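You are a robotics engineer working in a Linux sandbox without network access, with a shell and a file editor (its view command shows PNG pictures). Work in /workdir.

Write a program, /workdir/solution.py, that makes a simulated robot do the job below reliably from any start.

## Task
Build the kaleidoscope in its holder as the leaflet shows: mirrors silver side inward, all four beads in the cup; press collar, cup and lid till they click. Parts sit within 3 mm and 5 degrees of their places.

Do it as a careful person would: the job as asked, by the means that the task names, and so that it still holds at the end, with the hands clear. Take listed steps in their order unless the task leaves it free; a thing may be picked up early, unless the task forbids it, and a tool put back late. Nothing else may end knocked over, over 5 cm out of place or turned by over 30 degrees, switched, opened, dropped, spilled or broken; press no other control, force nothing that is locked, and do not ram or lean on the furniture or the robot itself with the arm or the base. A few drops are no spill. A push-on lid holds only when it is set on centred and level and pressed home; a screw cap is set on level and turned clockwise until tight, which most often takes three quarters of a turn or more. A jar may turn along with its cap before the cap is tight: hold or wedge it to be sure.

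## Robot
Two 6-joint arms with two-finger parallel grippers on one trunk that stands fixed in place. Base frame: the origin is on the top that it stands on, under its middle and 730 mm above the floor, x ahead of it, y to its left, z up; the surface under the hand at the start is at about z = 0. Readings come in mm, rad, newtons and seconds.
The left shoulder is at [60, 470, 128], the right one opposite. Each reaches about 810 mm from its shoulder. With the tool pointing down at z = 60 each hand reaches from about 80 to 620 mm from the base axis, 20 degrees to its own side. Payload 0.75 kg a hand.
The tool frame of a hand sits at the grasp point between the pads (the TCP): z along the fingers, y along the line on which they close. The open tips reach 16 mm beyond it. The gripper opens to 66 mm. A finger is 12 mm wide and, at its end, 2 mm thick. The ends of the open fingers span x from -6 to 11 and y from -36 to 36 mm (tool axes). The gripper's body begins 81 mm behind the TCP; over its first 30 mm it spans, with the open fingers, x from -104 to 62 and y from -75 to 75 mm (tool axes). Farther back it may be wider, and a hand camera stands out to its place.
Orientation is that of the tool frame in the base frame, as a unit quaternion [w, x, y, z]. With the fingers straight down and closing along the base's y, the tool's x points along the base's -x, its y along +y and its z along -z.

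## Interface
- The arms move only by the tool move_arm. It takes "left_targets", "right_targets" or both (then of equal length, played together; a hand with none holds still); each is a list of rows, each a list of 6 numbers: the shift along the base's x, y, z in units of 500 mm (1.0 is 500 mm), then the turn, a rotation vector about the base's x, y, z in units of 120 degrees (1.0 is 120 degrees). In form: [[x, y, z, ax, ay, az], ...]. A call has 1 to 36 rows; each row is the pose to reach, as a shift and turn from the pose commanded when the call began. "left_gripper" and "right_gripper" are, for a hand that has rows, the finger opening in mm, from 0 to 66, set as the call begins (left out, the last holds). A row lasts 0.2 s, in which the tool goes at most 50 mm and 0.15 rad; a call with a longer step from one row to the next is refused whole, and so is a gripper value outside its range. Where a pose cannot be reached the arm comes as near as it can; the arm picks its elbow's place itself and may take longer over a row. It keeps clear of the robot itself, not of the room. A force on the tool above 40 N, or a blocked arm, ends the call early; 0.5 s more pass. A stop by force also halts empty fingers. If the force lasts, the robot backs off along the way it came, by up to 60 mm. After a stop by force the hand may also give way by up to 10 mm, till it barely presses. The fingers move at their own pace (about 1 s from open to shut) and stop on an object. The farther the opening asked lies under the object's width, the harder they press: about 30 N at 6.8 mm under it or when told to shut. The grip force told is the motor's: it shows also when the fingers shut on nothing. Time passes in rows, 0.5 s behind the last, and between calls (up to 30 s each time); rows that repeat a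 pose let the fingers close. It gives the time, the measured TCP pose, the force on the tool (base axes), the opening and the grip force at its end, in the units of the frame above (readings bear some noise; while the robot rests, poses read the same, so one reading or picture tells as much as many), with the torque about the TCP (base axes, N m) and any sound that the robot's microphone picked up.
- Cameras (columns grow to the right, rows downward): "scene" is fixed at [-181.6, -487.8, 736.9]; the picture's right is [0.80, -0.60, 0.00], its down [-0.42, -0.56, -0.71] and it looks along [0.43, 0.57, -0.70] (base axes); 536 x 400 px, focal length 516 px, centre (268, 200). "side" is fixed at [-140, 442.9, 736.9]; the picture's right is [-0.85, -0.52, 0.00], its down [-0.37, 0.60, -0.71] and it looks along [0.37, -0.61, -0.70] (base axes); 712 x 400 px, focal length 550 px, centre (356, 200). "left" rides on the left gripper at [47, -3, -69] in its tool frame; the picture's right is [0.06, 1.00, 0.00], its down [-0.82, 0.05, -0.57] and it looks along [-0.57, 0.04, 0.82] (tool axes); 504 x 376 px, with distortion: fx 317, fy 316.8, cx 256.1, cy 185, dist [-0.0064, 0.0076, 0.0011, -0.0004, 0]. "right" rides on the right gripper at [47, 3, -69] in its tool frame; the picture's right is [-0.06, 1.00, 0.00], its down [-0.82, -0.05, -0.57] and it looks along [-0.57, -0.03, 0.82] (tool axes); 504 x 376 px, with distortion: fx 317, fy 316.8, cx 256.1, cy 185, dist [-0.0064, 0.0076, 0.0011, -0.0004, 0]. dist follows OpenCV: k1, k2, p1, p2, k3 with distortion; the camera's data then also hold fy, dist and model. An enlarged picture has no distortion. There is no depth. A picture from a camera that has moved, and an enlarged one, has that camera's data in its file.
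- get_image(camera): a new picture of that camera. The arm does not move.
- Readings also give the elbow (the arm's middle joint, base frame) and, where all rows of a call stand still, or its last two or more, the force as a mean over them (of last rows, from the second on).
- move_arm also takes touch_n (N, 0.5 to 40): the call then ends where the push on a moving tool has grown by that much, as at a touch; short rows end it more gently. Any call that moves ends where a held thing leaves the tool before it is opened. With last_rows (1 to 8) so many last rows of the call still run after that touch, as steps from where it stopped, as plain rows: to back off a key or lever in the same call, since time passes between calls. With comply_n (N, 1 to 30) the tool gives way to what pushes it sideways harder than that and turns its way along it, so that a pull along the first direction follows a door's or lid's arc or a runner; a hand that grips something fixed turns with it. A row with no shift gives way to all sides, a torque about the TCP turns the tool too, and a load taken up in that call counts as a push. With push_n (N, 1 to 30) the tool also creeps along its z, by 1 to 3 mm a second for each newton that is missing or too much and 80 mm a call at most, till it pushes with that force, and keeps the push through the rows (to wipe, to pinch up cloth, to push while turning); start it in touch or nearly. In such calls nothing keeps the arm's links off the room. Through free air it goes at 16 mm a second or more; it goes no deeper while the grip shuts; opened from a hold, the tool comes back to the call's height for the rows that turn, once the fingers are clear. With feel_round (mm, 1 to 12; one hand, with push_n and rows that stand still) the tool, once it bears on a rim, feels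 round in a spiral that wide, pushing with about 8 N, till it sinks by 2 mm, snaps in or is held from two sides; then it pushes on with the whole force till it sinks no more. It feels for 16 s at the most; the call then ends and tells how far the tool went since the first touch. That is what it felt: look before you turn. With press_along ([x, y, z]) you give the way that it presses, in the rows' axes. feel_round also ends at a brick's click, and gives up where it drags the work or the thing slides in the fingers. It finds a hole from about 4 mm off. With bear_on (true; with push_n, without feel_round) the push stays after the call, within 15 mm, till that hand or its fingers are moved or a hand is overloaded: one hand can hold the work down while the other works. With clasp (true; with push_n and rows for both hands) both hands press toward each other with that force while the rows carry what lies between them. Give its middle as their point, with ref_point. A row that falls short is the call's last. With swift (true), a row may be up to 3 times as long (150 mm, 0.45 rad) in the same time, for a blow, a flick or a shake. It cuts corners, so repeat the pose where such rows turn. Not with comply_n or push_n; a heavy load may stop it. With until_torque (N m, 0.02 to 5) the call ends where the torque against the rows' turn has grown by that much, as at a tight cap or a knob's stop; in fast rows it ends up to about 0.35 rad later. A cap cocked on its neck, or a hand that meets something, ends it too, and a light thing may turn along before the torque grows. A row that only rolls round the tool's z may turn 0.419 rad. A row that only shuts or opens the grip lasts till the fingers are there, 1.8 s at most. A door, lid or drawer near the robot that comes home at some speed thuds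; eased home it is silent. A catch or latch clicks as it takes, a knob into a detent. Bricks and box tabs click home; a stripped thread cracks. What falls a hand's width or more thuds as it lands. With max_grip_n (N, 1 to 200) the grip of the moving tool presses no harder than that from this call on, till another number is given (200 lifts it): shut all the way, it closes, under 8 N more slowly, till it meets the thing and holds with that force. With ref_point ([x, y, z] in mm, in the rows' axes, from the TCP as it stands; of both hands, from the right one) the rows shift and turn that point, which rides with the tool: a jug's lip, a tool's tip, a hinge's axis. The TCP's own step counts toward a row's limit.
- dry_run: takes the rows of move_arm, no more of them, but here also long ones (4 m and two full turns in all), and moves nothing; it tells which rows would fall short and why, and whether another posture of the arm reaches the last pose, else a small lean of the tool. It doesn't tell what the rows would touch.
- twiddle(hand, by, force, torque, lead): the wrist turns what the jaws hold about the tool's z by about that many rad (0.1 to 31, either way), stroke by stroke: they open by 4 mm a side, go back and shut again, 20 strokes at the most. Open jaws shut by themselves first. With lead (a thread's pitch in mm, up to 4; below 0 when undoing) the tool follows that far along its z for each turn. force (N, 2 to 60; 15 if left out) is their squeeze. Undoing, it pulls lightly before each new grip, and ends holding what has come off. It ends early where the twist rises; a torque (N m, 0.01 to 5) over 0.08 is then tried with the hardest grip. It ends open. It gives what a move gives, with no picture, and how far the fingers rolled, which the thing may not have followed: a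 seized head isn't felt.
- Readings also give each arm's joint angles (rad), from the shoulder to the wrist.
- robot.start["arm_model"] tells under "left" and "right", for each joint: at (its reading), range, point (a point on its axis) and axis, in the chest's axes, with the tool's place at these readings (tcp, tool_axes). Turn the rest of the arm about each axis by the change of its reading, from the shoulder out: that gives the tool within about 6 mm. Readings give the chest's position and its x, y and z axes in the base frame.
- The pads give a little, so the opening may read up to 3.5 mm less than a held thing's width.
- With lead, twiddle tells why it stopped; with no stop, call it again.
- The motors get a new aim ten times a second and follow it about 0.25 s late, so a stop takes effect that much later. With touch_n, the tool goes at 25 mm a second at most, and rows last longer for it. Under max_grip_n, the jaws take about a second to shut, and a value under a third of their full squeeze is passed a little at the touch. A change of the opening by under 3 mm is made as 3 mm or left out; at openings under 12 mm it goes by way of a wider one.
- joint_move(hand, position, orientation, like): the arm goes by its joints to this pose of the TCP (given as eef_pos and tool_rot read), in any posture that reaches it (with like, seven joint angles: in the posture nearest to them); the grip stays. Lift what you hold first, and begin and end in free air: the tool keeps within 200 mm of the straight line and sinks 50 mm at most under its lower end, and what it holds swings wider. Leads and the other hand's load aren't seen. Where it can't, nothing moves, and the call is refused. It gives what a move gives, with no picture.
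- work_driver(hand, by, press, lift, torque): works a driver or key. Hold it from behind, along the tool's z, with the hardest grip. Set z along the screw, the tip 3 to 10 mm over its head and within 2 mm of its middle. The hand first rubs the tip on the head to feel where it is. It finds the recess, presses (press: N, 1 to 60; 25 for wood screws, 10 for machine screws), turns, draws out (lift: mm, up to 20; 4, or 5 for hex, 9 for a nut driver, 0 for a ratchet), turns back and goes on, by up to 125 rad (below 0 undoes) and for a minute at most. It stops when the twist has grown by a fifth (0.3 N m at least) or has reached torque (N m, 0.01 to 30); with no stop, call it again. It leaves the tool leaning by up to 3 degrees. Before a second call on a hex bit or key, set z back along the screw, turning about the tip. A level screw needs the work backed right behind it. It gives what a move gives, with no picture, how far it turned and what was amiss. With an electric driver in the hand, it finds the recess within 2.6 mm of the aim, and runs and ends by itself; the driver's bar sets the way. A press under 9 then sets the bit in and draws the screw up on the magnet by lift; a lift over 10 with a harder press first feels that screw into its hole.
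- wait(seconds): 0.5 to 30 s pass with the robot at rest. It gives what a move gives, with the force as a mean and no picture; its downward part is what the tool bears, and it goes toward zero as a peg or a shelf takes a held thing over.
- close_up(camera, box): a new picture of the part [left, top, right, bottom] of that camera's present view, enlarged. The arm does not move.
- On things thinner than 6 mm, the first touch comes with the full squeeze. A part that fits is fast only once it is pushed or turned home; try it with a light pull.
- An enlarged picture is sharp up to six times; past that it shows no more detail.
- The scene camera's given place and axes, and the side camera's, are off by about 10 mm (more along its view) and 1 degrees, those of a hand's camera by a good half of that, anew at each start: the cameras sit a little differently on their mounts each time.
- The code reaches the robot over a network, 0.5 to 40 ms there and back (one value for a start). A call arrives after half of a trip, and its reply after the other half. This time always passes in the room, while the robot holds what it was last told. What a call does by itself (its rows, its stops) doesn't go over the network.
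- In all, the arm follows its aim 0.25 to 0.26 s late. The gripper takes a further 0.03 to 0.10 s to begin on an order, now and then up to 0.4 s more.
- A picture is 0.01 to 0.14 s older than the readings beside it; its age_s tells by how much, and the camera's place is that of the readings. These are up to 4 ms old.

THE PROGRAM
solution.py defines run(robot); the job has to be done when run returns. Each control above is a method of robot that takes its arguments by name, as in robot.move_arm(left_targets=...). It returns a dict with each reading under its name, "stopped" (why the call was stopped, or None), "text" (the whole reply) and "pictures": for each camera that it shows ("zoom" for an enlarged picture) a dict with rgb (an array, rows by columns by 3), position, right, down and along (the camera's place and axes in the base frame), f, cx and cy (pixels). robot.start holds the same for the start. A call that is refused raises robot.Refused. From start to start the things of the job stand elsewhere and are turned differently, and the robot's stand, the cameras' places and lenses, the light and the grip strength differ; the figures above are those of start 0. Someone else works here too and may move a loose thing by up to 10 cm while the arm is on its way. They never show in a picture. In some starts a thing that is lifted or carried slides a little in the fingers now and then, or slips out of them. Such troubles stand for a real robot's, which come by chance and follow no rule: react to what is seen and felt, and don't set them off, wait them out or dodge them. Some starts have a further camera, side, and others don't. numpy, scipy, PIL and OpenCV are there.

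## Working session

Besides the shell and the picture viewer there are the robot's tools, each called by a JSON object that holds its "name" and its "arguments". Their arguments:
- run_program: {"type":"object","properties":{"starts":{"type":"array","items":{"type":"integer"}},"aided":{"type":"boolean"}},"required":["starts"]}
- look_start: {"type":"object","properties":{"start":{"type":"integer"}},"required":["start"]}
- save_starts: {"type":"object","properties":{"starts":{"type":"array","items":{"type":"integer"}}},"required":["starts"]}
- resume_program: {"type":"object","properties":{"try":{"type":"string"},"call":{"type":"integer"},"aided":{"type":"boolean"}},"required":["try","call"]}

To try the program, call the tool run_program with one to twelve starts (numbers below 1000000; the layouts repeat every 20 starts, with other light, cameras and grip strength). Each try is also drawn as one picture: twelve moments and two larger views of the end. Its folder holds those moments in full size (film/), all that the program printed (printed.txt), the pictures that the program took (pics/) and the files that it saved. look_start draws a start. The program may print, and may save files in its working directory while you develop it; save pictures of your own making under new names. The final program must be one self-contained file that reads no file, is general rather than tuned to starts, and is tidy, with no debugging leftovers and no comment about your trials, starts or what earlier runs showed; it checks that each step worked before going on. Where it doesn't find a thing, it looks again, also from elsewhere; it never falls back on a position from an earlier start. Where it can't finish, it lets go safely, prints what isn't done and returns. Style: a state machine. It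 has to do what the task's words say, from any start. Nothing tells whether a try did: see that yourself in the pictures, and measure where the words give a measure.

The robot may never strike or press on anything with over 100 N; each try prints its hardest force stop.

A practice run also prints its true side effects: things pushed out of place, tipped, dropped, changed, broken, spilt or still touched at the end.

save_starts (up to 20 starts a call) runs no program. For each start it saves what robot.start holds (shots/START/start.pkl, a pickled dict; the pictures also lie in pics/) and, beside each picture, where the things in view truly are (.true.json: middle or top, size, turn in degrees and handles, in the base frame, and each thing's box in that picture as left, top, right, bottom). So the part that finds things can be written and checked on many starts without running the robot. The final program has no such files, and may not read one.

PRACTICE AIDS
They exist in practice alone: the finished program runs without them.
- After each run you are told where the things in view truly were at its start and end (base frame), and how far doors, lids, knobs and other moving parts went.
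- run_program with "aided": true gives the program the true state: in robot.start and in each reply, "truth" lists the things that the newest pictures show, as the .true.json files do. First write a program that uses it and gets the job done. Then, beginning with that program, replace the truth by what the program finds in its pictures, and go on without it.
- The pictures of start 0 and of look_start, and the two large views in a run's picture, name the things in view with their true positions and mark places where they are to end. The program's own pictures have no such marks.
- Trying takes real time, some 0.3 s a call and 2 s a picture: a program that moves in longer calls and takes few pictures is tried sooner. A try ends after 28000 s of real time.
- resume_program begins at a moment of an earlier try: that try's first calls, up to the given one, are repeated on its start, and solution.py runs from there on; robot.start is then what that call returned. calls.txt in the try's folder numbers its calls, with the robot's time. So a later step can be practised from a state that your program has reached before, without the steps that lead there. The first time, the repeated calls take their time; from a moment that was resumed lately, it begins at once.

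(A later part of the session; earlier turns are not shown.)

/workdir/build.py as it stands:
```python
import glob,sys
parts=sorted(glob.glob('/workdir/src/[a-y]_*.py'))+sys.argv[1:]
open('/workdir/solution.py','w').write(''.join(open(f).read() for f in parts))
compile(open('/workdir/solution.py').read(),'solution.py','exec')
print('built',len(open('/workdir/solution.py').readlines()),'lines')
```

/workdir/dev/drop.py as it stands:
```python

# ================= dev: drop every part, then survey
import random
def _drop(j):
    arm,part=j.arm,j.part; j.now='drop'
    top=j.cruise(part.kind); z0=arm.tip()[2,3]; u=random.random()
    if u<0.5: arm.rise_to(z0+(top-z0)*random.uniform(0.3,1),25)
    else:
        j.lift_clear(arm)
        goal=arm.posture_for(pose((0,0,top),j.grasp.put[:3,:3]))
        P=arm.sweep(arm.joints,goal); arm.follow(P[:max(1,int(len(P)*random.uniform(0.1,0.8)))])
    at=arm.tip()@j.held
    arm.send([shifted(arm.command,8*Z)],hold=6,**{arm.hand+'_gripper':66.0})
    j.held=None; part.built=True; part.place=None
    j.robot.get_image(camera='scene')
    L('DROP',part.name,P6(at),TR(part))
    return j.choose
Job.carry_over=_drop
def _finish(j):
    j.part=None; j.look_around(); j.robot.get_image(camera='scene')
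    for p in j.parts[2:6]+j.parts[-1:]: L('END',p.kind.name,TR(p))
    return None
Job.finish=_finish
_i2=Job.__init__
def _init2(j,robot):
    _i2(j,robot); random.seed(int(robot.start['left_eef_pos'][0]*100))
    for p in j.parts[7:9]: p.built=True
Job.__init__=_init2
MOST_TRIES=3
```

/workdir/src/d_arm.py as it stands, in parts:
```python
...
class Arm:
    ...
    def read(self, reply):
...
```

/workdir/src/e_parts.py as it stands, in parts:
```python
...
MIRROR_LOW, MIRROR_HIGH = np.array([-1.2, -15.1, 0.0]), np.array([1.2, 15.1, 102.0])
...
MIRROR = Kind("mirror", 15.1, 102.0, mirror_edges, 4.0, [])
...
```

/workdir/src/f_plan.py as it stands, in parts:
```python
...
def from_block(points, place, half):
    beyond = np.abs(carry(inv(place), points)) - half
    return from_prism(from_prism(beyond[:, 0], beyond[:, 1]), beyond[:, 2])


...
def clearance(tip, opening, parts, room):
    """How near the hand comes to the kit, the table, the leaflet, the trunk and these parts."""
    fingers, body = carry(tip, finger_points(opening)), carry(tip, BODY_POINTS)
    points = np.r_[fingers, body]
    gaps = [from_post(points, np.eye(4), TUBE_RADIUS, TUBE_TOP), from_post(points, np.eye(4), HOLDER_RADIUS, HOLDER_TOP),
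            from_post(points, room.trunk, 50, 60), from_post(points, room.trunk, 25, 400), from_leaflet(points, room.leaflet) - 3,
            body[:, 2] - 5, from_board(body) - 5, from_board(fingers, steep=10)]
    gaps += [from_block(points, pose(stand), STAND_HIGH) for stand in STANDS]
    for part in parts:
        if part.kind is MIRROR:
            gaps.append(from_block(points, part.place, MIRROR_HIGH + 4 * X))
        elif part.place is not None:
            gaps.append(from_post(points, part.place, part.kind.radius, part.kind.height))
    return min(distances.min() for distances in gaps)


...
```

{"name": "run_program", "arguments": {"starts": [240,241,245,248,251,257], "aided": true}}

```text
start 240: the program ran to its end; ended at 85 s after 45 calls; force stops 0; side effects: none; picture: runs/026_start240/film.png
truly, at the start (base frame, mm): mirror strip middle [213.0, 185.0, 63.0], turned -90.0 degrees; mirror strip middle [213.0, 125.0, 63.0], turned -90.0 degrees; mirror strip middle [213.0, 65.0, 63.0], turned -90.0 degrees; faceted bead middle [128.0, -31.0, 20.0], turned -48.0 degrees; faceted bead middle [258.0, -59.0, 20.0], turned -7.0 degrees; faceted bead middle [88.0, -155.0, 20.0], turned 77.0 degrees; faceted bead middle [163.0, -249.0, 8.0], turned 132.0 degrees; tube collar middle [280.0, 82.0, 26.0], turned -156.0 degrees; bead cup middle [204.0, -131.0, 27.0], turned -166.0 degrees; frosted lid middle [240.0, -237.0, 16.0], turned -55.0 degrees; kaleidoscope leaflet middle [475.0, -20.0, 133.0], turned -94.0 degrees; kaleidoscope tube middle [183.0, -10.0, 58.0], turned -90.0 degrees; kit board middle [163.0, -10.0, 19.0], turned -90.0 degrees; teal painting smock middle [399.0, -367.0, 24.0], its own corners (two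 of the hem, then the upper outer ends) [[412.0, -271.0, 5.0], [487.0, -453.0, 3.0], [424.0, -410.0, 8.0], [344.0, -373.0, 3.0]], the middle of its top edge [465.0, -343.0, 1.0], 20% lying open; yellow painted t-shirt middle [396.0, 359.0, 32.0], its own corners (two of the hem, then the upper outer ends) [[317.0, 355.0, 1.0], [389.0, 363.0, 1.0], [445.0, 261.0, 1.0], [341.0, 436.0, 1.0]], the middle of its top edge [480.0, 337.0, 5.0], 20% lying open
truly, at the end (base frame, mm): mirror strip middle [213.0, 185.0, 63.0], turned -90.0 degrees; mirror strip middle [213.0, 125.0, 63.0], turned -90.0 degrees; mirror strip middle [141.0, 48.0, 13.0], turned -90.0 degrees; faceted bead middle [128.0, -31.0, 20.0], turned -48.0 degrees; faceted bead middle [258.0, -59.0, 20.0], turned -7.0 degrees; faceted bead middle [88.0, -155.0, 20.0], turned 77.0 degrees; faceted bead middle [163.0, -249.0, 8.0], turned 132.0 degrees; tube collar middle [280.0, 82.0, 26.0], turned -156.0 degrees; bead cup middle [204.0, -131.0, 27.0], turned -166.0 degrees; frosted lid middle [240.0, -237.0, 16.0], turned -55.0 degrees; kaleidoscope tube middle [183.0, -10.0, 58.0], turned -90.0 degrees; kit board middle [163.0, -10.0, 19.0], turned -90.0 degrees; teal painting smock middle [399.0, -367.0, 24.0], its own corners (two of the hem, then the upper outer ends) [[412.0, -271.0, 5.0], [487.0, -453.0, 3.0], [424.0, -410.0, 8.0], [344.0, -373.0, 3.0]], the middle of its top edge [465.0, -343.0, 1.0], 20% lying open; kaleidoscope leaflet middle [475.0, -20.0, 133.0], turned -94.0 degrees; yellow painted t-shirt middle [396.0, 359.0, 32.0], its own corners (two of the hem, then the upper outer ends) [[317.0, 355.0, 1.0], [389.0, 363.0, 1.0], [445.0, 261.0, 1.0], [341.0, 436.0, 1.0]], the middle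 of its top edge [480.0, 337.0, 5.0], 20% lying open
^^^^^^^^^
  File "solution.py", line 1157, in clearance
    gaps.append(from_block(points, part.place, MIRROR_HIGH + 4 * X))
                ~~~~~~~~~~^^^^^^^^^^^^^^^^^^^^^^^^^^^^^^^^^^^^^^^^^
  File "solution.py", line 1134, in from_block
    beyond = np.abs(carry(inv(place), points)) - half
                          ~~~^^^^^^^
  File "solution.py", line 41, in inv
    return pose(-a[:3, :3].T @ a[:3, 3], a[:3, :3].T)
                 ~^^^^^^^^
TypeError: 'NoneType' object is not subscriptable

built 3 1100000000 120s

start 241: the program ran to its end; ended at 82 s after 44 calls; force stops 0; side effects: none; picture: runs/026_start241/film.png
truly, at the start (base frame, mm): mirror strip middle [213.0, 235.0, 63.0], turned -90.0 degrees; mirror strip middle [213.0, 175.0, 63.0], turned -90.0 degrees; mirror strip middle [213.0, 115.0, 63.0], turned -90.0 degrees; faceted bead middle [109.0, 92.0, 20.0], turned -43.0 degrees; faceted bead middle [299.0, 20.0, 8.0], turned -112.0 degrees; faceted bead middle [160.0, -142.0, 20.0], turned 132.0 degrees; faceted bead middle [99.0, -62.0, 20.0], turned 87.0 degrees; tube collar middle [97.0, 249.0, 30.0], turned 144.0 degrees; bead cup middle [208.0, -55.0, 27.0], turned 90.0 degrees; frosted lid middle [227.0, -155.0, 18.0], turned 28.0 degrees; kaleidoscope leaflet middle [443.0, 43.0, 133.0], turned -96.0 degrees; kaleidoscope tube middle [183.0, 40.0, 58.0], turned -90.0 degrees; kit board middle [163.0, 40.0, 19.0], turned -90.0 degrees; teal painting smock middle [399.0, -317.0, 24.0], its own corners (two of the hem, then the upper outer ends) [[412.0, -221.0, 5.0], [487.0, -403.0, 3.0], [423.0, -360.0, 8.0], [344.0, -323.0, 3.0]], the middle of its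 top edge [465.0, -293.0, 1.0], 20% lying open; yellow painted t-shirt middle [396.0, 409.0, 32.0], its own corners (two of the hem, then the upper outer ends) [[317.0, 405.0, 1.0], [389.0, 413.0, 1.0], [445.0, 311.0, 1.0], [341.0, 486.0, 1.0]], the middle of its top edge [480.0, 387.0, 5.0], 20% lying open
truly, at the end (base frame, mm): mirror strip middle [213.0, 235.0, 63.0], turned -90.0 degrees; mirror strip middle [213.0, 175.0, 63.0], turned -90.0 degrees; mirror strip middle [236.0, 83.0, 13.0], turned 178.0 degrees; faceted bead middle [109.0, 92.0, 20.0], turned -43.0 degrees; faceted bead middle [299.0, 20.0, 8.0], turned -112.0 degrees; faceted bead middle [160.0, -142.0, 20.0], turned 132.0 degrees; faceted bead middle [99.0, -62.0, 20.0], turned 87.0 degrees; tube collar middle [97.0, 249.0, 30.0], turned 144.0 degrees; bead cup middle [208.0, -55.0, 27.0], turned 90.0 degrees; frosted lid middle [227.0, -155.0, 18.0], turned 28.0 degrees; kaleidoscope tube middle [183.0, 40.0, 58.0], turned -90.0 degrees; kit board middle [163.0, 40.0, 19.0], turned -90.0 degrees; kaleidoscope leaflet middle [443.0, 43.0, 133.0], turned -96.0 degrees; teal painting smock middle [399.0, -317.0, 24.0], its own corners (two of the hem, then the upper outer ends) [[412.0, -221.0, 5.0], [487.0, -403.0, 3.0], [423.0, -360.0, 8.0], [344.0, -323.0, 3.0]], the middle of its top edge [465.0, -293.0, 1.0], 20% lying open; yellow painted t-shirt middle [396.0, 409.0, 32.0], its own corners (two of the hem, then the upper outer ends) [[317.0, 405.0, 1.0], [389.0, 413.0, 1.0], [445.0, 311.0, 1.0], [341.0, 486.0, 1.0]], the middle of its top edge [480.0, 387.0, 5.0], 20% lying open
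^^^^^^^^^
  File "solution.py", line 1157, in clearance
    gaps.append(from_block(points, part.place, MIRROR_HIGH + 4 * X))
                ~~~~~~~~~~^^^^^^^^^^^^^^^^^^^^^^^^^^^^^^^^^^^^^^^^^
  File "solution.py", line 1134, in from_block
    beyond = np.abs(carry(inv(place), points)) - half
                          ~~~^^^^^^^
  File "solution.py", line 41, in inv
    return pose(-a[:3, :3].T @ a[:3, 3], a[:3, :3].T)
                 ~^^^^^^^^
TypeError: 'NoneType' object is not subscriptable

built 3 1100000000 105s

start 245: the program ran to its end; ended at 83 s after 45 calls; force stops 0; side effects: none; picture: runs/026_start245/film.png
truly, at the start (base frame, mm): mirror strip middle [213.0, 235.0, 63.0], turned -90.0 degrees; mirror strip middle [213.0, 175.0, 63.0], turned -90.0 degrees; mirror strip middle [213.0, 115.0, 63.0], turned -90.0 degrees; faceted bead middle [138.0, 123.0, 20.0], turned -123.0 degrees; faceted bead middle [78.0, -135.0, 20.0], turned -176.0 degrees; faceted bead middle [202.0, -90.0, 20.0], turned 67.0 degrees; faceted bead middle [151.0, -138.0, 20.0], turned -55.0 degrees; tube collar middle [157.0, 284.0, 26.0], turned -147.0 degrees; bead cup middle [272.0, 5.0, 24.0], turned 70.0 degrees; frosted lid middle [242.0, -148.0, 18.0], turned 75.0 degrees; kaleidoscope leaflet middle [454.0, 52.0, 133.0], turned -98.0 degrees; kaleidoscope tube middle [183.0, 40.0, 58.0], turned -90.0 degrees; teal painting smock middle [399.0, -317.0, 24.0], its own corners (two of the hem, then the upper outer ends) [[412.0, -221.0, 5.0], [487.0, -403.0, 3.0], [424.0, -360.0, 8.0], [344.0, -323.0, 3.0]], the middle of its top edge [465.0, -293.0, 1.0], 20% lying open; yellow painted t-shirt middle [396.0, 409.0, 32.0], its own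 corners (two of the hem, then the upper outer ends) [[317.0, 405.0, 1.0], [389.0, 413.0, 1.0], [445.0, 311.0, 1.0], [341.0, 486.0, 1.0]], the middle of its top edge [480.0, 387.0, 5.0], 20% lying open; kit board middle [163.0, 40.0, 19.0], turned -90.0 degrees
truly, at the end (base frame, mm): mirror strip middle [213.0, 235.0, 63.0], turned -90.0 degrees; mirror strip middle [213.0, 175.0, 63.0], turned -90.0 degrees; mirror strip middle [200.0, 137.0, 27.0], turned 0.0 degrees; faceted bead middle [138.0, 123.0, 20.0], turned -123.0 degrees; faceted bead middle [78.0, -135.0, 20.0], turned -176.0 degrees; faceted bead middle [202.0, -90.0, 20.0], turned 67.0 degrees; faceted bead middle [151.0, -138.0, 20.0], turned -55.0 degrees; tube collar middle [157.0, 284.0, 26.0], turned -147.0 degrees; bead cup middle [272.0, 5.0, 24.0], turned 70.0 degrees; frosted lid middle [242.0, -148.0, 18.0], turned 75.0 degrees; kaleidoscope tube middle [183.0, 40.0, 58.0], turned -90.0 degrees; kit board middle [163.0, 40.0, 19.0], turned -90.0 degrees; teal painting smock middle [399.0, -317.0, 24.0], its own corners (two of the hem, then the upper outer ends) [[412.0, -221.0, 5.0], [487.0, -403.0, 3.0], [424.0, -360.0, 8.0], [344.0, -323.0, 3.0]], the middle of its top edge [465.0, -293.0, 1.0], 20% lying open; kaleidoscope leaflet middle [454.0, 52.0, 133.0], turned -98.0 degrees
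^^^^^^^^^
  File "solution.py", line 1157, in clearance
    gaps.append(from_block(points, part.place, MIRROR_HIGH + 4 * X))
                ~~~~~~~~~~^^^^^^^^^^^^^^^^^^^^^^^^^^^^^^^^^^^^^^^^^
  File "solution.py", line 1134, in from_block
    beyond = np.abs(carry(inv(place), points)) - half
                          ~~~^^^^^^^
  File "solution.py", line 41, in inv
    return pose(-a[:3, :3].T @ a[:3, 3], a[:3, :3].T)
                 ~^^^^^^^^
TypeError: 'NoneType' object is not subscriptable

built 3 1100000000 116s

start 248: the program ran to its end; ended at 82 s after 45 calls; force stops 0; side effects: none; picture: runs/026_start248/film.png
truly, at the start (base frame, mm): mirror strip middle [213.0, 235.0, 63.0], turned -90.0 degrees; mirror strip middle [213.0, 175.0, 63.0], turned -90.0 degrees; mirror strip middle [213.0, 115.0, 63.0], turned -90.0 degrees; faceted bead middle [96.0, 94.0, 20.0], turned 49.0 degrees; faceted bead middle [64.0, -155.0, 20.0], turned -165.0 degrees; faceted bead middle [177.0, 149.0, 20.0], turned -116.0 degrees; faceted bead middle [136.0, -116.0, 20.0], turned -103.0 degrees; tube collar middle [95.0, 250.0, 30.0], turned -45.0 degrees; bead cup middle [208.0, -55.0, 27.0], turned 90.0 degrees; frosted lid middle [243.0, -159.0, 18.0], turned -162.0 degrees; kaleidoscope leaflet middle [441.0, 25.0, 133.0], turned -88.0 degrees; kaleidoscope tube middle [183.0, 40.0, 58.0], turned -90.0 degrees; kit board middle [163.0, 40.0, 19.0], turned -90.0 degrees; yellow painted t-shirt middle [396.0, 409.0, 32.0], its own corners (two of the hem, then the upper outer ends) [[317.0, 405.0, 1.0], [389.0, 413.0, 1.0], [445.0, 311.0, 1.0], [341.0, 486.0, 1.0]], the middle of its top edge [480.0, 387.0, 5.0], 20% lying open;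 teal painting smock middle [399.0, -317.0, 24.0], its own corners (two of the hem, then the upper outer ends) [[412.0, -221.0, 5.0], [487.0, -403.0, 3.0], [423.0, -360.0, 8.0], [344.0, -323.0, 3.0]], the middle of its top edge [465.0, -293.0, 1.0], 20% lying open
truly, at the end (base frame, mm): mirror strip middle [213.0, 235.0, 63.0], turned -90.0 degrees; mirror strip middle [213.0, 175.0, 63.0], turned -90.0 degrees; mirror strip middle [184.0, 161.0, 13.0], turned -177.0 degrees; faceted bead middle [96.0, 94.0, 20.0], turned 49.0 degrees; faceted bead middle [64.0, -155.0, 20.0], turned -165.0 degrees; faceted bead middle [151.0, 148.0, 20.0], turned -106.0 degrees; faceted bead middle [136.0, -116.0, 20.0], turned -103.0 degrees; tube collar middle [95.0, 250.0, 30.0], turned -45.0 degrees; bead cup middle [208.0, -55.0, 27.0], turned 90.0 degrees; frosted lid middle [243.0, -159.0, 18.0], turned -162.0 degrees; kaleidoscope tube middle [183.0, 40.0, 58.0], turned -90.0 degrees; kit board middle [163.0, 40.0, 19.0], turned -90.0 degrees; kaleidoscope leaflet middle [441.0, 25.0, 133.0], turned -88.0 degrees; teal painting smock middle [399.0, -317.0, 24.0], its own corners (two of the hem, then the upper outer ends) [[412.0, -221.0, 5.0], [487.0, -403.0, 3.0], [423.0, -360.0, 8.0], [344.0, -323.0, 3.0]], the middle of its top edge [465.0, -293.0, 1.0], 20% lying open; yellow painted t-shirt middle [396.0, 409.0, 32.0], its own corners (two of the hem, then the upper outer ends) [[317.0, 405.0, 1.0], [389.0, 413.0, 1.0], [445.0, 311.0, 1.0], [341.0, 486.0, 1.0]], the middle of its top edge [480.0, 387.0, 5.0], 20% lying open
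^^^^^^^^^
  File "solution.py", line 1157, in clearance
    gaps.append(from_block(points, part.place, MIRROR_HIGH + 4 * X))
                ~~~~~~~~~~^^^^^^^^^^^^^^^^^^^^^^^^^^^^^^^^^^^^^^^^^
  File "solution.py", line 1134, in from_block
    beyond = np.abs(carry(inv(place), points)) - half
                          ~~~^^^^^^^
  File "solution.py", line 41, in inv
    return pose(-a[:3, :3].T @ a[:3, 3], a[:3, :3].T)
                 ~^^^^^^^^
TypeError: 'NoneType' object is not subscriptable

built 3 1100000000 104s

start 251: the program ran to its end; ended at 82 s after 46 calls; force stops 0; side effects: none; picture: runs/026_start251/film.png
truly, at the start (base frame, mm): mirror strip middle [213.0, 235.0, 63.0], turned -90.0 degrees; mirror strip middle [213.0, 175.0, 63.0], turned -90.0 degrees; mirror strip middle [213.0, 115.0, 63.0], turned -90.0 degrees; faceted bead middle [157.0, 120.0, 20.0], turned -14.0 degrees; faceted bead middle [257.0, -40.0, 20.0], turned -96.0 degrees; faceted bead middle [71.0, -162.0, 20.0], turned -140.0 degrees; faceted bead middle [153.0, -59.0, 20.0], turned 86.0 degrees; tube collar middle [106.0, 196.0, 30.0], turned -119.0 degrees; bead cup middle [275.0, 99.0, 23.0], turned -105.0 degrees; frosted lid middle [269.0, -156.0, 16.0], turned -172.0 degrees; yellow painted t-shirt middle [396.0, 409.0, 32.0], its own corners (two of the hem, then the upper outer ends) [[317.0, 405.0, 1.0], [389.0, 413.0, 1.0], [445.0, 311.0, 1.0], [341.0, 486.0, 1.0]], the middle of its top edge [480.0, 387.0, 5.0], 20% lying open; teal painting smock middle [399.0, -317.0, 24.0], its own corners (two of the hem, then the upper outer ends) [[412.0, -221.0, 5.0], [487.0, -403.0, 3.0], [423.0, -360.0, 8.0], [344.0, -323.0, 3.0]],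 the middle of its top edge [465.0, -293.0, 1.0], 20% lying open; kaleidoscope leaflet middle [495.0, 41.0, 133.0], turned -93.0 degrees
truly, at the end (base frame, mm): mirror strip middle [213.0, 235.0, 63.0], turned -90.0 degrees; mirror strip middle [213.0, 175.0, 63.0], turned -90.0 degrees; mirror strip middle [173.0, 151.0, 13.0], turned -167.0 degrees; faceted bead middle [150.0, 116.0, 20.0], turned -14.0 degrees; faceted bead middle [257.0, -40.0, 20.0], turned -96.0 degrees; faceted bead middle [71.0, -162.0, 20.0], turned -140.0 degrees; faceted bead middle [153.0, -59.0, 20.0], turned 86.0 degrees; tube collar middle [106.0, 196.0, 30.0], turned -119.0 degrees; bead cup middle [275.0, 99.0, 23.0], turned -105.0 degrees; frosted lid middle [269.0, -156.0, 16.0], turned -172.0 degrees; kaleidoscope tube middle [183.0, 40.0, 58.0], turned -90.0 degrees; kit board middle [163.0, 40.0, 19.0], turned -90.0 degrees; teal painting smock middle [399.0, -317.0, 24.0], its own corners (two of the hem, then the upper outer ends) [[412.0, -221.0, 5.0], [487.0, -403.0, 3.0], [423.0, -360.0, 8.0], [344.0, -323.0, 3.0]], the middle of its top edge [465.0, -293.0, 1.0], 20% lying open; kaleidoscope leaflet middle [495.0, 41.0, 133.0], turned -93.0 degrees; yellow painted t-shirt middle [396.0, 409.0, 32.0], its own corners (two of the hem, then the upper outer ends) [[317.0, 405.0, 1.0], [389.0, 413.0, 1.0], [445.0, 311.0, 1.0], [341.0, 486.0, 1.0]], the middle of its top edge [480.0, 387.0, 5.0], 20% lying open
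^^^^^^^^^
  File "solution.py", line 1157, in clearance
    gaps.append(from_block(points, part.place, MIRROR_HIGH + 4 * X))
                ~~~~~~~~~~^^^^^^^^^^^^^^^^^^^^^^^^^^^^^^^^^^^^^^^^^
  File "solution.py", line 1134, in from_block
    beyond = np.abs(carry(inv(place), points)) - half
                          ~~~^^^^^^^
  File "solution.py", line 41, in inv
    return pose(-a[:3, :3].T @ a[:3, 3], a[:3, :3].T)
                 ~^^^^^^^^
TypeError: 'NoneType' object is not subscriptable

built 3 1100000000 124s

start 257: the program ran to its end; ended at 84 s after 46 calls; force stops 0; side effects: none; picture: runs/026_start257/film.png
truly, at the start (base frame, mm): mirror strip middle [213.0, 235.0, 63.0], turned -90.0 degrees; mirror strip middle [213.0, 175.0, 63.0], turned -90.0 degrees; mirror strip middle [213.0, 115.0, 63.0], turned -90.0 degrees; faceted bead middle [103.0, 130.0, 20.0], turned -175.0 degrees; faceted bead middle [279.0, -146.0, 7.0], turned -91.0 degrees; faceted bead middle [161.0, 147.0, 20.0], turned -143.0 degrees; faceted bead middle [70.0, -178.0, 20.0], turned -45.0 degrees; tube collar middle [80.0, 222.0, 30.0], turned -116.0 degrees; bead cup middle [274.0, 127.0, 24.0], turned 23.0 degrees; frosted lid middle [167.0, -157.0, 18.0], turned -30.0 degrees; kaleidoscope leaflet middle [493.0, 27.0, 133.0], turned -88.0 degrees; kaleidoscope tube middle [183.0, 40.0, 58.0], turned -90.0 degrees; teal painting smock middle [399.0, -317.0, 24.0], its own corners (two of the hem, then the upper outer ends) [[412.0, -221.0, 5.0], [487.0, -403.0, 3.0], [424.0, -360.0, 8.0], [344.0, -323.0, 3.0]], the middle of its top edge [465.0, -293.0, 1.0], 20% lying open; kit board middle [163.0, 40.0, 19.0], turned -90.0 degrees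; yellow painted t-shirt middle [396.0, 409.0, 32.0], its own corners (two of the hem, then the upper outer ends) [[317.0, 405.0, 1.0], [389.0, 413.0, 1.0], [445.0, 311.0, 1.0], [341.0, 486.0, 1.0]], the middle of its top edge [480.0, 387.0, 5.0], 20% lying open
truly, at the end (base frame, mm): mirror strip middle [213.0, 235.0, 63.0], turned -90.0 degrees; mirror strip middle [213.0, 175.0, 63.0], turned -90.0 degrees; mirror strip middle [179.0, 149.0, 13.0], turned 10.0 degrees; faceted bead middle [103.0, 130.0, 20.0], turned -175.0 degrees; faceted bead middle [279.0, -146.0, 7.0], turned -91.0 degrees; faceted bead middle [142.0, 143.0, 20.0], turned 129.0 degrees; faceted bead middle [70.0, -178.0, 20.0], turned -45.0 degrees; tube collar middle [80.0, 222.0, 30.0], turned -116.0 degrees; bead cup middle [274.0, 127.0, 24.0], turned 23.0 degrees; frosted lid middle [167.0, -157.0, 18.0], turned -30.0 degrees; kaleidoscope tube middle [183.0, 40.0, 58.0], turned -90.0 degrees; kit board middle [163.0, 40.0, 19.0], turned -90.0 degrees; teal painting smock middle [399.0, -317.0, 24.0], its own corners (two of the hem, then the upper outer ends) [[412.0, -221.0, 5.0], [487.0, -403.0, 3.0], [424.0, -360.0, 8.0], [344.0, -323.0, 3.0]], the middle of its top edge [465.0, -293.0, 1.0], 20% lying open; kaleidoscope leaflet middle [493.0, 27.0, 133.0], turned -88.0 degrees; yellow painted t-shirt middle [396.0, 409.0, 32.0], its own corners (two of the hem, then the upper outer ends) [[317.0, 405.0, 1.0], [389.0, 413.0, 1.0], [445.0, 311.0, 1.0], [341.0, 486.0, 1.0]], the middle of its top edge [480.0, 387.0, 5.0], 20% lying open
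^^^^^^^^^
  File "solution.py", line 1157, in clearance
    gaps.append(from_block(points, part.place, MIRROR_HIGH + 4 * X))
                ~~~~~~~~~~^^^^^^^^^^^^^^^^^^^^^^^^^^^^^^^^^^^^^^^^^
  File "solution.py", line 1134, in from_block
    beyond = np.abs(carry(inv(place), points)) - half
                          ~~~^^^^^^^
  File "solution.py", line 41, in inv
    return pose(-a[:3, :3].T @ a[:3, 3], a[:3, :3].T)
                 ~^^^^^^^^
TypeError: 'NoneType' object is not subscriptable

built 3 1100000000 120s
```

```bash
cd /workdir; python3 - <<'E'
def sub(f,a,b):
    s=open(f).read(); assert s.count(a)==1,(f,a,s.count(a)); open(f,'w').write(s.replace(a,b))
sub('src/f_plan.py','''    for part in parts:
        if part.kind is MIRROR:
            gaps.append(from_block(points, part.place, MIRROR_HIGH + 4 * X))
        elif part.place is not None:
''','''    for part in (part for part in parts if part.place is not None):
        if part.kind is MIRROR:
            gaps.append(from_block(points, part.place, MIRROR_HIGH + 4 * X))
        else:
''')
E
python3 build.py dev/trace.py dev/drop.py; grep -h DROP runs/026*/log.txt | cut -c1-200
```

```text
built 1843 lines
DROP mirror 1 [ 21.01 58.09 134.93] z[-0.04 -0.43] yaw 0.7 | true [ 30. 195. 63.] tilt 0; [ 30. 135. 63.] tilt 0; [-42. 58. 13.] tilt 90;
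DROP mirror 1 [ 28.25 78.3 100.07] z[ 0.48 -0.56] yaw -0.2 | true [ 30. 195. 63.] tilt 0; [ 30. 135. 63.] tilt 0; [53. 43. 13.] tilt 90;
DROP mirror 1 [ 11.34 26.54 135.06] z[ 0.16 -0.45] yaw -0.5 | true [ 30. 195. 63.] tilt 0; [ 30. 135. 63.] tilt 0; [17. 97. 27.] tilt 90;
DROP mirror 1 [ 19.87 51.64 134.68] z[-0.08 -0.43] yaw 0.0 | true [ 30. 195. 63.] tilt 0; [ 30. 135. 63.] tilt 0; [ 1. 121. 13.] tilt 90;
DROP mirror 1 [ 19.76 50.81 135.85] z[ 0.19 -0.17] yaw 0.0 | true [ 30. 195. 63.] tilt 0; [ 30. 135. 63.] tilt 0; [-10. 111. 13.] tilt 90;
DROP mirror 1 [ 19.22 52.17 137.43] z[ 0.05 -0.17] yaw -0.0 | true [ 30. 195. 63.] tilt 0; [ 30. 135. 63.] tilt 0; [ -4. 109. 13.] tilt 90;
```

{"name": "run_program", "arguments": {"starts": [240,241,245,248,257], "aided": true}}

```text
start 240: the program ran to its end; ended at 180 s after 118 calls; force stops 0; side effects: none; picture: runs/027_start240/film.png
truly, at the start (base frame, mm): mirror strip middle [213.0, 185.0, 63.0], turned -90.0 degrees; mirror strip middle [213.0, 125.0, 63.0], turned -90.0 degrees; mirror strip middle [213.0, 65.0, 63.0], turned -90.0 degrees; faceted bead middle [128.0, -31.0, 20.0], turned -48.0 degrees; faceted bead middle [258.0, -59.0, 20.0], turned -7.0 degrees; faceted bead middle [88.0, -155.0, 20.0], turned 77.0 degrees; faceted bead middle [163.0, -249.0, 8.0], turned 132.0 degrees; tube collar middle [280.0, 82.0, 26.0], turned -156.0 degrees; bead cup middle [204.0, -131.0, 27.0], turned -166.0 degrees; frosted lid middle [240.0, -237.0, 16.0], turned -55.0 degrees; kaleidoscope leaflet middle [475.0, -20.0, 133.0], turned -94.0 degrees; kaleidoscope tube middle [183.0, -10.0, 58.0], turned -90.0 degrees; kit board middle [163.0, -10.0, 19.0], turned -90.0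 degrees; teal painting smock middle [399.0, -367.0, 24.0], its own corners (two of the hem, then the upper outer ends) [[412.0, -271.0, 5.0], [487.0, -453.0, 3.0], [424.0, -410.0, 8.0], [344.0, -373.0, 3.0]], the middle of its top edge [465.0, -343.0, 1.0], 20% lying open; yellow painted t-shirt middle [396.0, 359.0, 32.0], its own corners (two of the hem, then the upper outer ends) [[317.0, 355.0, 1.0], [389.0, 363.0, 1.0], [445.0, 261.0, 1.0], [341.0, 436.0, 1.0]], the middle of its top edge [480.0, 337.0, 5.0], 20% lying open
truly, at the end (base frame, mm): mirror strip middle [213.0, 185.0, 63.0], turned -90.0 degrees; mirror strip middle [187.0, 94.0, 15.0], turned 0.0 degrees; mirror strip middle [142.0, 48.0, 13.0], turned -90.0 degrees; faceted bead middle [128.0, -31.0, 20.0], turned -48.0 degrees; faceted bead middle [258.0, -59.0, 20.0], turned -7.0 degrees; faceted bead middle [88.0, -155.0, 20.0], turned 77.0 degrees; faceted bead middle [163.0, -249.0, 8.0], turned 132.0 degrees; tube collar middle [308.0, 8.0, 18.0], turned -16.0 degrees; bead cup middle [203.0, -131.0, 27.0], turned -161.0 degrees; frosted lid middle [240.0, -237.0, 16.0], turned -55.0 degrees; kaleidoscope tube middle [183.0, -10.0, 58.0], turned -90.0 degrees; kit board middle [163.0, -10.0, 19.0], turned -90.0 degrees; yellow painted t-shirt middle [396.0, 359.0, 32.0], its own corners (two of the hem, then the upper outer ends) [[317.0, 355.0, 1.0], [389.0, 363.0, 1.0], [445.0, 261.0, 1.0], [341.0, 436.0, 1.0]], the middle of its top edge [480.0, 337.0, 5.0], 20% lying open; kaleidoscope leaflet middle [475.0, -20.0, 133.0], turned -94.0 degrees; teal painting smock middle [399.0, -367.0, 24.0], its own corners (two of the hem, then the upper outer ends) [[412.0, -271.0, 5.0], [487.0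, -453.0, 3.0], [424.0, -410.0, 8.0], [344.0, -373.0, 3.0]], the middle of its top edge [465.0, -343.0, 1.0], 20% lying open
ine 1463, in choose
    part.seat = bead_spot([other.place for other in self.parts if other.kind is BEAD and other.built])
                ~~~~~~~~~^^^^^^^^^^^^^^^^^^^^^^^^^^^^^^^^^^^^^^^^^^^^^^^^^^^^^^^^^^^^^^^^^^^^^^^^^^^^^
  File "solution.py", line 1243, in bead_spot
    room = np.min([np.linalg.norm((spots - bead[:3, 3])[:, :2], axis=1) for bead in beads] + [np.full(len(spots), 99)], 0)
                                           ~~~~^^^^^^^
TypeError: 'NoneType' object is not subscriptable

built 7 1111110000 261s

start 241: the program ran to its end; ended at 172 s after 111 calls; force stops 0; side effects: none; picture: runs/027_start241/film.png
truly, at the start (base frame, mm): mirror strip middle [213.0, 235.0, 63.0], turned -90.0 degrees; mirror strip middle [213.0, 175.0, 63.0], turned -90.0 degrees; mirror strip middle [213.0, 115.0, 63.0], turned -90.0 degrees; faceted bead middle [109.0, 92.0, 20.0], turned -43.0 degrees; faceted bead middle [299.0, 20.0, 8.0], turned -112.0 degrees; faceted bead middle [160.0, -142.0, 20.0], turned 132.0 degrees; faceted bead middle [99.0, -62.0, 20.0], turned 87.0 degrees; tube collar middle [97.0, 249.0, 30.0], turned 144.0 degrees; bead cup middle [208.0, -55.0, 27.0], turned 90.0 degrees; frosted lid middle [227.0, -155.0, 18.0], turned 28.0 degrees; kaleidoscope leaflet middle [443.0, 43.0, 133.0], turned -96.0 degrees; kaleidoscope tube middle [183.0, 40.0, 58.0], turned -90.0 degrees; kit board middle [163.0, 40.0, 19.0], turned -90.0 degrees; teal painting smock middle [399.0, -317.0, 24.0], its own corners (two of the hem, then the upper outer ends) [[412.0, -221.0, 5.0], [487.0,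 -403.0, 3.0], [423.0, -360.0, 8.0], [344.0, -323.0, 3.0]], the middle of its top edge [465.0, -293.0, 1.0], 20% lying open; yellow painted t-shirt middle [396.0, 409.0, 32.0], its own corners (two of the hem, then the upper outer ends) [[317.0, 405.0, 1.0], [389.0, 413.0, 1.0], [445.0, 311.0, 1.0], [341.0, 486.0, 1.0]], the middle of its top edge [480.0, 387.0, 5.0], 20% lying open
truly, at the end (base frame, mm): mirror strip middle [276.0, 234.0, 11.0], turned -103.0 degrees; mirror strip middle [277.0, 176.0, 11.0], turned -91.0 degrees; mirror strip middle [279.0, 60.0, 1.0], turned 0.0 degrees; faceted bead middle [109.0, 92.0, 20.0], turned -43.0 degrees; faceted bead middle [329.0, 37.0, 8.0], turned -165.0 degrees; faceted bead middle [160.0, -142.0, 20.0], turned 132.0 degrees; faceted bead middle [99.0, -62.0, 20.0], turned 87.0 degrees; tube collar middle [97.0, 248.0, 30.0], turned 143.0 degrees; bead cup middle [207.0, -57.0, 27.0], turned -171.0 degrees; frosted lid middle [227.0, -155.0, 18.0], turned 28.0 degrees; kaleidoscope tube middle [183.0, 40.0, 58.0], turned -90.0 degrees; kit board middle [163.0, 40.0, 19.0], turned -90.0 degrees; yellow painted t-shirt middle [396.0, 409.0, 32.0], its own corners (two of the hem, then the upper outer ends) [[317.0, 405.0, 1.0], [389.0, 413.0, 1.0], [445.0, 311.0, 1.0], [341.0, 486.0, 1.0]], the middle of its top edge [480.0, 387.0, 5.0], 20% lying open; kaleidoscope leaflet middle [443.0, 43.0, 133.0], turned -96.0 degrees; teal painting smock middle [399.0, -317.0, 24.0], its own corners (two of the hem, then the upper outer ends) [[412.0, -221.0, 5.0], [487.0, -403.0, 3.0], [423.0, -360.0, 8.0], [344.0, -323.0, 3.0]], the middle of its top edge [465.0, -293.0, 1.0], 20% lying open
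ine 1463, in choose
    part.seat = bead_spot([other.place for other in self.parts if other.kind is BEAD and other.built])
                ~~~~~~~~~^^^^^^^^^^^^^^^^^^^^^^^^^^^^^^^^^^^^^^^^^^^^^^^^^^^^^^^^^^^^^^^^^^^^^^^^^^^^^
  File "solution.py", line 1243, in bead_spot
    room = np.min([np.linalg.norm((spots - bead[:3, 3])[:, :2], axis=1) for bead in beads] + [np.full(len(spots), 99)], 0)
                                           ~~~~^^^^^^^
TypeError: 'NoneType' object is not subscriptable

built 7 1111110000 264s

start 245: the program ran to its end; ended at 187 s after 124 calls; force stops 0; side effects: none; picture: runs/027_start245/film.png
truly, at the start (base frame, mm): mirror strip middle [213.0, 235.0, 63.0], turned -90.0 degrees; mirror strip middle [213.0, 175.0, 63.0], turned -90.0 degrees; mirror strip middle [213.0, 115.0, 63.0], turned -90.0 degrees; faceted bead middle [138.0, 123.0, 20.0], turned -123.0 degrees; faceted bead middle [78.0, -135.0, 20.0], turned -176.0 degrees; faceted bead middle [202.0, -90.0, 20.0], turned 67.0 degrees; faceted bead middle [151.0, -138.0, 20.0], turned -55.0 degrees; tube collar middle [157.0, 284.0, 26.0], turned -147.0 degrees; bead cup middle [272.0, 5.0, 24.0], turned 70.0 degrees; frosted lid middle [242.0, -148.0, 18.0], turned 75.0 degrees; kaleidoscope leaflet middle [454.0, 52.0, 133.0], turned -98.0 degrees; kaleidoscope tube middle [183.0, 40.0, 58.0], turned -90.0 degrees; teal painting smock middle [399.0, -317.0, 24.0], its own corners (two of the hem, then the upper outer ends) [[412.0, -221.0, 5.0], [487.0, -403.0, 3.0], [424.0, -360.0, 8.0], [344.0, -323.0, 3.0]], the middle of its top edge [465.0, -293.0, 1.0], 20% lying open; yellow painted t-shirt middle [396.0, 409.0, 32.0], its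 own corners (two of the hem, then the upper outer ends) [[317.0, 405.0, 1.0], [389.0, 413.0, 1.0], [445.0, 311.0, 1.0], [341.0, 486.0, 1.0]], the middle of its top edge [480.0, 387.0, 5.0], 20% lying open; kit board middle [163.0, 40.0, 19.0], turned -90.0 degrees
truly, at the end (base frame, mm): mirror strip middle [94.0, 90.0, 27.0], turned 2.0 degrees; mirror strip middle [213.0, 175.0, 63.0], turned -90.0 degrees; mirror strip middle [181.0, 134.0, 13.0], turned -180.0 degrees; faceted bead middle [138.0, 123.0, 20.0], turned -123.0 degrees; faceted bead middle [78.0, -135.0, 20.0], turned -176.0 degrees; faceted bead middle [202.0, -90.0, 20.0], turned 67.0 degrees; faceted bead middle [151.0, -138.0, 20.0], turned -55.0 degrees; tube collar middle [214.0, 298.0, 28.0], turned -67.0 degrees; bead cup middle [273.0, 1.0, 24.0], turned 74.0 degrees; frosted lid middle [242.0, -148.0, 18.0], turned 75.0 degrees; kaleidoscope tube middle [183.0, 40.0, 58.0], turned -90.0 degrees; kit board middle [163.0, 40.0, 19.0], turned -90.0 degrees; kaleidoscope leaflet middle [454.0, 52.0, 133.0], turned -98.0 degrees; teal painting smock middle [399.0, -317.0, 24.0], its own corners (two of the hem, then the upper outer ends) [[412.0, -221.0, 5.0], [487.0, -403.0, 3.0], [424.0, -360.0, 8.0], [344.0, -323.0, 3.0]], the middle of its top edge [465.0, -293.0, 1.0], 20% lying open; yellow painted t-shirt middle [396.0, 409.0, 32.0], its own corners (two of the hem, then the upper outer ends) [[317.0, 405.0, 1.0], [389.0, 413.0, 1.0], [445.0, 311.0, 1.0], [341.0, 486.0, 1.0]], the middle of its top edge [480.0, 387.0, 5.0], 20% lying open
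ine 1463, in choose
    part.seat = bead_spot([other.place for other in self.parts if other.kind is BEAD and other.built])
                ~~~~~~~~~^^^^^^^^^^^^^^^^^^^^^^^^^^^^^^^^^^^^^^^^^^^^^^^^^^^^^^^^^^^^^^^^^^^^^^^^^^^^^
  File "solution.py", line 1243, in bead_spot
    room = np.min([np.linalg.norm((spots - bead[:3, 3])[:, :2], axis=1) for bead in beads] + [np.full(len(spots), 99)], 0)
                                           ~~~~^^^^^^^
TypeError: 'NoneType' object is not subscriptable

built 7 1111110000 270s

start 248: the program ran to its end; ended at 179 s after 117 calls; force stops 0; side effects: none; picture: runs/027_start248/film.png
truly, at the start (base frame, mm): mirror strip middle [213.0, 235.0, 63.0], turned -90.0 degrees; mirror strip middle [213.0, 175.0, 63.0], turned -90.0 degrees; mirror strip middle [213.0, 115.0, 63.0], turned -90.0 degrees; faceted bead middle [96.0, 94.0, 20.0], turned 49.0 degrees; faceted bead middle [64.0, -155.0, 20.0], turned -165.0 degrees; faceted bead middle [177.0, 149.0, 20.0], turned -116.0 degrees; faceted bead middle [136.0, -116.0, 20.0], turned -103.0 degrees; tube collar middle [95.0, 250.0, 30.0], turned -45.0 degrees; bead cup middle [208.0, -55.0, 27.0], turned 90.0 degrees; frosted lid middle [243.0, -159.0, 18.0], turned -162.0 degrees; kaleidoscope leaflet middle [441.0, 25.0, 133.0], turned -88.0 degrees; kaleidoscope tube middle [183.0, 40.0, 58.0], turned -90.0 degrees; kit board middle [163.0, 40.0, 19.0], turned -90.0 degrees; yellow painted t-shirt middle [396.0, 409.0, 32.0], its own corners (two of the hem, then the upper outer ends) [[317.0, 405.0, 1.0], [389.0, 413.0, 1.0], [445.0, 311.0, 1.0], [341.0, 486.0, 1.0]], the middle of its top edge [480.0, 387.0, 5.0], 20% lying open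; teal painting smock middle [399.0, -317.0, 24.0], its own corners (two of the hem, then the upper outer ends) [[412.0, -221.0, 5.0], [487.0, -403.0, 3.0], [423.0, -360.0, 8.0], [344.0, -323.0, 3.0]], the middle of its top edge [465.0, -293.0, 1.0], 20% lying open
truly, at the end (base frame, mm): mirror strip middle [149.0, 102.0, 13.0], turned -56.0 degrees; mirror strip middle [190.0, 80.0, 62.0], turned -15.0 degrees; mirror strip middle [189.0, 72.0, 62.0], turned -15.0 degrees; faceted bead middle [95.0, 96.0, 20.0], turned 48.0 degrees; faceted bead middle [64.0, -155.0, 20.0], turned -165.0 degrees; faceted bead middle [176.0, 150.0, 20.0], turned -117.0 degrees; faceted bead middle [136.0, -116.0, 20.0], turned -103.0 degrees; tube collar middle [96.0, 252.0, 30.0], turned -46.0 degrees; bead cup middle [205.0, -59.0, 27.0], turned 85.0 degrees; frosted lid middle [243.0, -159.0, 18.0], turned -162.0 degrees; kaleidoscope tube middle [183.0, 40.0, 58.0], turned -90.0 degrees; kit board middle [163.0, 40.0, 19.0], turned -90.0 degrees; kaleidoscope leaflet middle [441.0, 25.0, 133.0], turned -88.0 degrees; yellow painted t-shirt middle [396.0, 409.0, 32.0], its own corners (two of the hem, then the upper outer ends) [[317.0, 405.0, 1.0], [389.0, 413.0, 1.0], [445.0, 311.0, 1.0], [341.0, 486.0, 1.0]], the middle of its top edge [480.0, 387.0, 5.0], 20% lying open; teal painting smock middle [399.0, -317.0, 24.0], its own corners (two of the hem, then the upper outer ends) [[412.0, -221.0, 5.0], [487.0, -403.0, 3.0], [423.0, -360.0, 8.0], [344.0, -323.0, 3.0]], the middle of its top edge [465.0, -293.0, 1.0], 20% lying open
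ine 1463, in choose
    part.seat = bead_spot([other.place for other in self.parts if other.kind is BEAD and other.built])
                ~~~~~~~~~^^^^^^^^^^^^^^^^^^^^^^^^^^^^^^^^^^^^^^^^^^^^^^^^^^^^^^^^^^^^^^^^^^^^^^^^^^^^^
  File "solution.py", line 1243, in bead_spot
    room = np.min([np.linalg.norm((spots - bead[:3, 3])[:, :2], axis=1) for bead in beads] + [np.full(len(spots), 99)], 0)
                                           ~~~~^^^^^^^
TypeError: 'NoneType' object is not subscriptable

built 7 1111110000 243s

start 257: the program ran to its end; ended at 173 s after 111 calls; force stops 0; side effects: none; picture: runs/027_start257/film.png
truly, at the start (base frame, mm): mirror strip middle [213.0, 235.0, 63.0], turned -90.0 degrees; mirror strip middle [213.0, 175.0, 63.0], turned -90.0 degrees; mirror strip middle [213.0, 115.0, 63.0], turned -90.0 degrees; faceted bead middle [103.0, 130.0, 20.0], turned -175.0 degrees; faceted bead middle [279.0, -146.0, 7.0], turned -91.0 degrees; faceted bead middle [161.0, 147.0, 20.0], turned -143.0 degrees; faceted bead middle [70.0, -178.0, 20.0], turned -45.0 degrees; tube collar middle [80.0, 222.0, 30.0], turned -116.0 degrees; bead cup middle [274.0, 127.0, 24.0], turned 23.0 degrees; frosted lid middle [167.0, -157.0, 18.0], turned -30.0 degrees; kaleidoscope leaflet middle [493.0, 27.0, 133.0], turned -88.0 degrees; kaleidoscope tube middle [183.0, 40.0, 58.0], turned -90.0 degrees; teal painting smock middle [399.0, -317.0, 24.0], its own corners (two of the hem, then the upper outer ends) [[412.0, -221.0, 5.0], [487.0, -403.0, 3.0], [424.0, -360.0, 8.0], [344.0, -323.0, 3.0]], the middle of its top edge [465.0, -293.0, 1.0], 20% lying open; kit board middle [163.0, 40.0, 19.0], turned -90.0 degrees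; yellow painted t-shirt middle [396.0, 409.0, 32.0], its own corners (two of the hem, then the upper outer ends) [[317.0, 405.0, 1.0], [389.0, 413.0, 1.0], [445.0, 311.0, 1.0], [341.0, 486.0, 1.0]], the middle of its top edge [480.0, 387.0, 5.0], 20% lying open
truly, at the end (base frame, mm): mirror strip middle [213.0, 235.0, 63.0], turned -90.0 degrees; mirror strip middle [213.0, 175.0, 63.0], turned -90.0 degrees; mirror strip middle [148.0, 93.0, 13.0], turned -89.0 degrees; faceted bead middle [103.0, 130.0, 20.0], turned -175.0 degrees; faceted bead middle [279.0, -146.0, 7.0], turned -91.0 degrees; faceted bead middle [161.0, 147.0, 20.0], turned -143.0 degrees; faceted bead middle [70.0, -178.0, 20.0], turned -45.0 degrees; tube collar middle [106.0, 178.0, 30.0], turned -133.0 degrees; bead cup middle [296.0, 104.0, 15.0], turned -178.0 degrees; frosted lid middle [167.0, -157.0, 18.0], turned -30.0 degrees; kaleidoscope tube middle [183.0, 40.0, 58.0], turned -90.0 degrees; kit board middle [163.0, 40.0, 19.0], turned -90.0 degrees; teal painting smock middle [399.0, -317.0, 24.0], its own corners (two of the hem, then the upper outer ends) [[412.0, -221.0, 5.0], [487.0, -403.0, 3.0], [424.0, -360.0, 8.0], [344.0, -323.0, 3.0]], the middle of its top edge [465.0, -293.0, 1.0], 20% lying open; kaleidoscope leaflet middle [493.0, 27.0, 133.0], turned -88.0 degrees; yellow painted t-shirt middle [396.0, 409.0, 32.0], its own corners (two of the hem, then the upper outer ends) [[317.0, 405.0, 1.0], [389.0, 413.0, 1.0], [445.0, 311.0, 1.0], [341.0, 486.0, 1.0]], the middle of its top edge [480.0, 387.0, 5.0], 20% lying open
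ine 1463, in choose
    part.seat = bead_spot([other.place for other in self.parts if other.kind is BEAD and other.built])
                ~~~~~~~~~^^^^^^^^^^^^^^^^^^^^^^^^^^^^^^^^^^^^^^^^^^^^^^^^^^^^^^^^^^^^^^^^^^^^^^^^^^^^^
  File "solution.py", line 1243, in bead_spot
    room = np.min([np.linalg.norm((spots - bead[:3, 3])[:, :2], axis=1) for bead in beads] + [np.full(len(spots), 99)], 0)
                                           ~~~~^^^^^^^
TypeError: 'NoneType' object is not subscriptable

built 7 1111110000 240s
```

```bash
cd /workdir; grep -h DROP runs/027*/log.txt | grep -v mirror | cut -c6-120; python3 - <<'E'
from PIL import Image
import glob
ims=[]
for r in sorted(glob.glob('/workdir/runs/027_*'))[:4]:
    f=sorted(glob.glob(r+'/pics/*_scene.png'))[-1]; ims.append(Image.open(f).convert('RGB'))
W,H=ims[0].size; out=Image.new('RGB',(2*W,2*H))
for k,i in enumerate(ims): out.paste(i,((k%2)*W,(k//2)*H))
out.save('/workdir/pics/m.png')
E
```

```text
collar [ 52.3 53.35 153.53] z[ 9.98 -1.79] yaw -34.1 | true [125. 18. 18.] tilt 180;
cup [ 19.15 -123.1 115.94] z[ 0.2 -0.01] yaw 0.2 | true [ 20. -121. 27.] tilt 0;
collar [-87.61 209.64 84.77] z[-0.24 -0.09] yaw -0.2 | true [-86. 208. 30.] tilt 0;
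cup [ 7.48 -30.42 176.28] z[0.05 0.19] yaw 112.8 | true [ 24. -97. 27.] tilt 180;
collar [-25.34 243.78 113.16] z[-0.91 19.14] yaw 4.3 | true [ 31. 258. 28.] tilt 90;
cup [ 90.56 -36.12 90.75] z[25.63 -0.24] yaw 0.3 | true [ 90. -39. 24.] tilt 25;
collar [-88.96 210.33 151.15] z[-0.08 0.91] yaw -0.0 | true [-87. 212. 30.] tilt 0;
cup [ 24.55 -99.17 98.61] z[0.34 0.93] yaw -0.2 | true [ 22. -99. 27.] tilt 0;
collar [-77.14 138.29 152.89] z[0.27 0.14] yaw -19.2 | true [-77. 138. 30.] tilt 0;
cup [ 27.12 26.68 177.07] z[ 7.13 -2.14] yaw -82.6 | true [113. 64. 15.] tilt 0;
```

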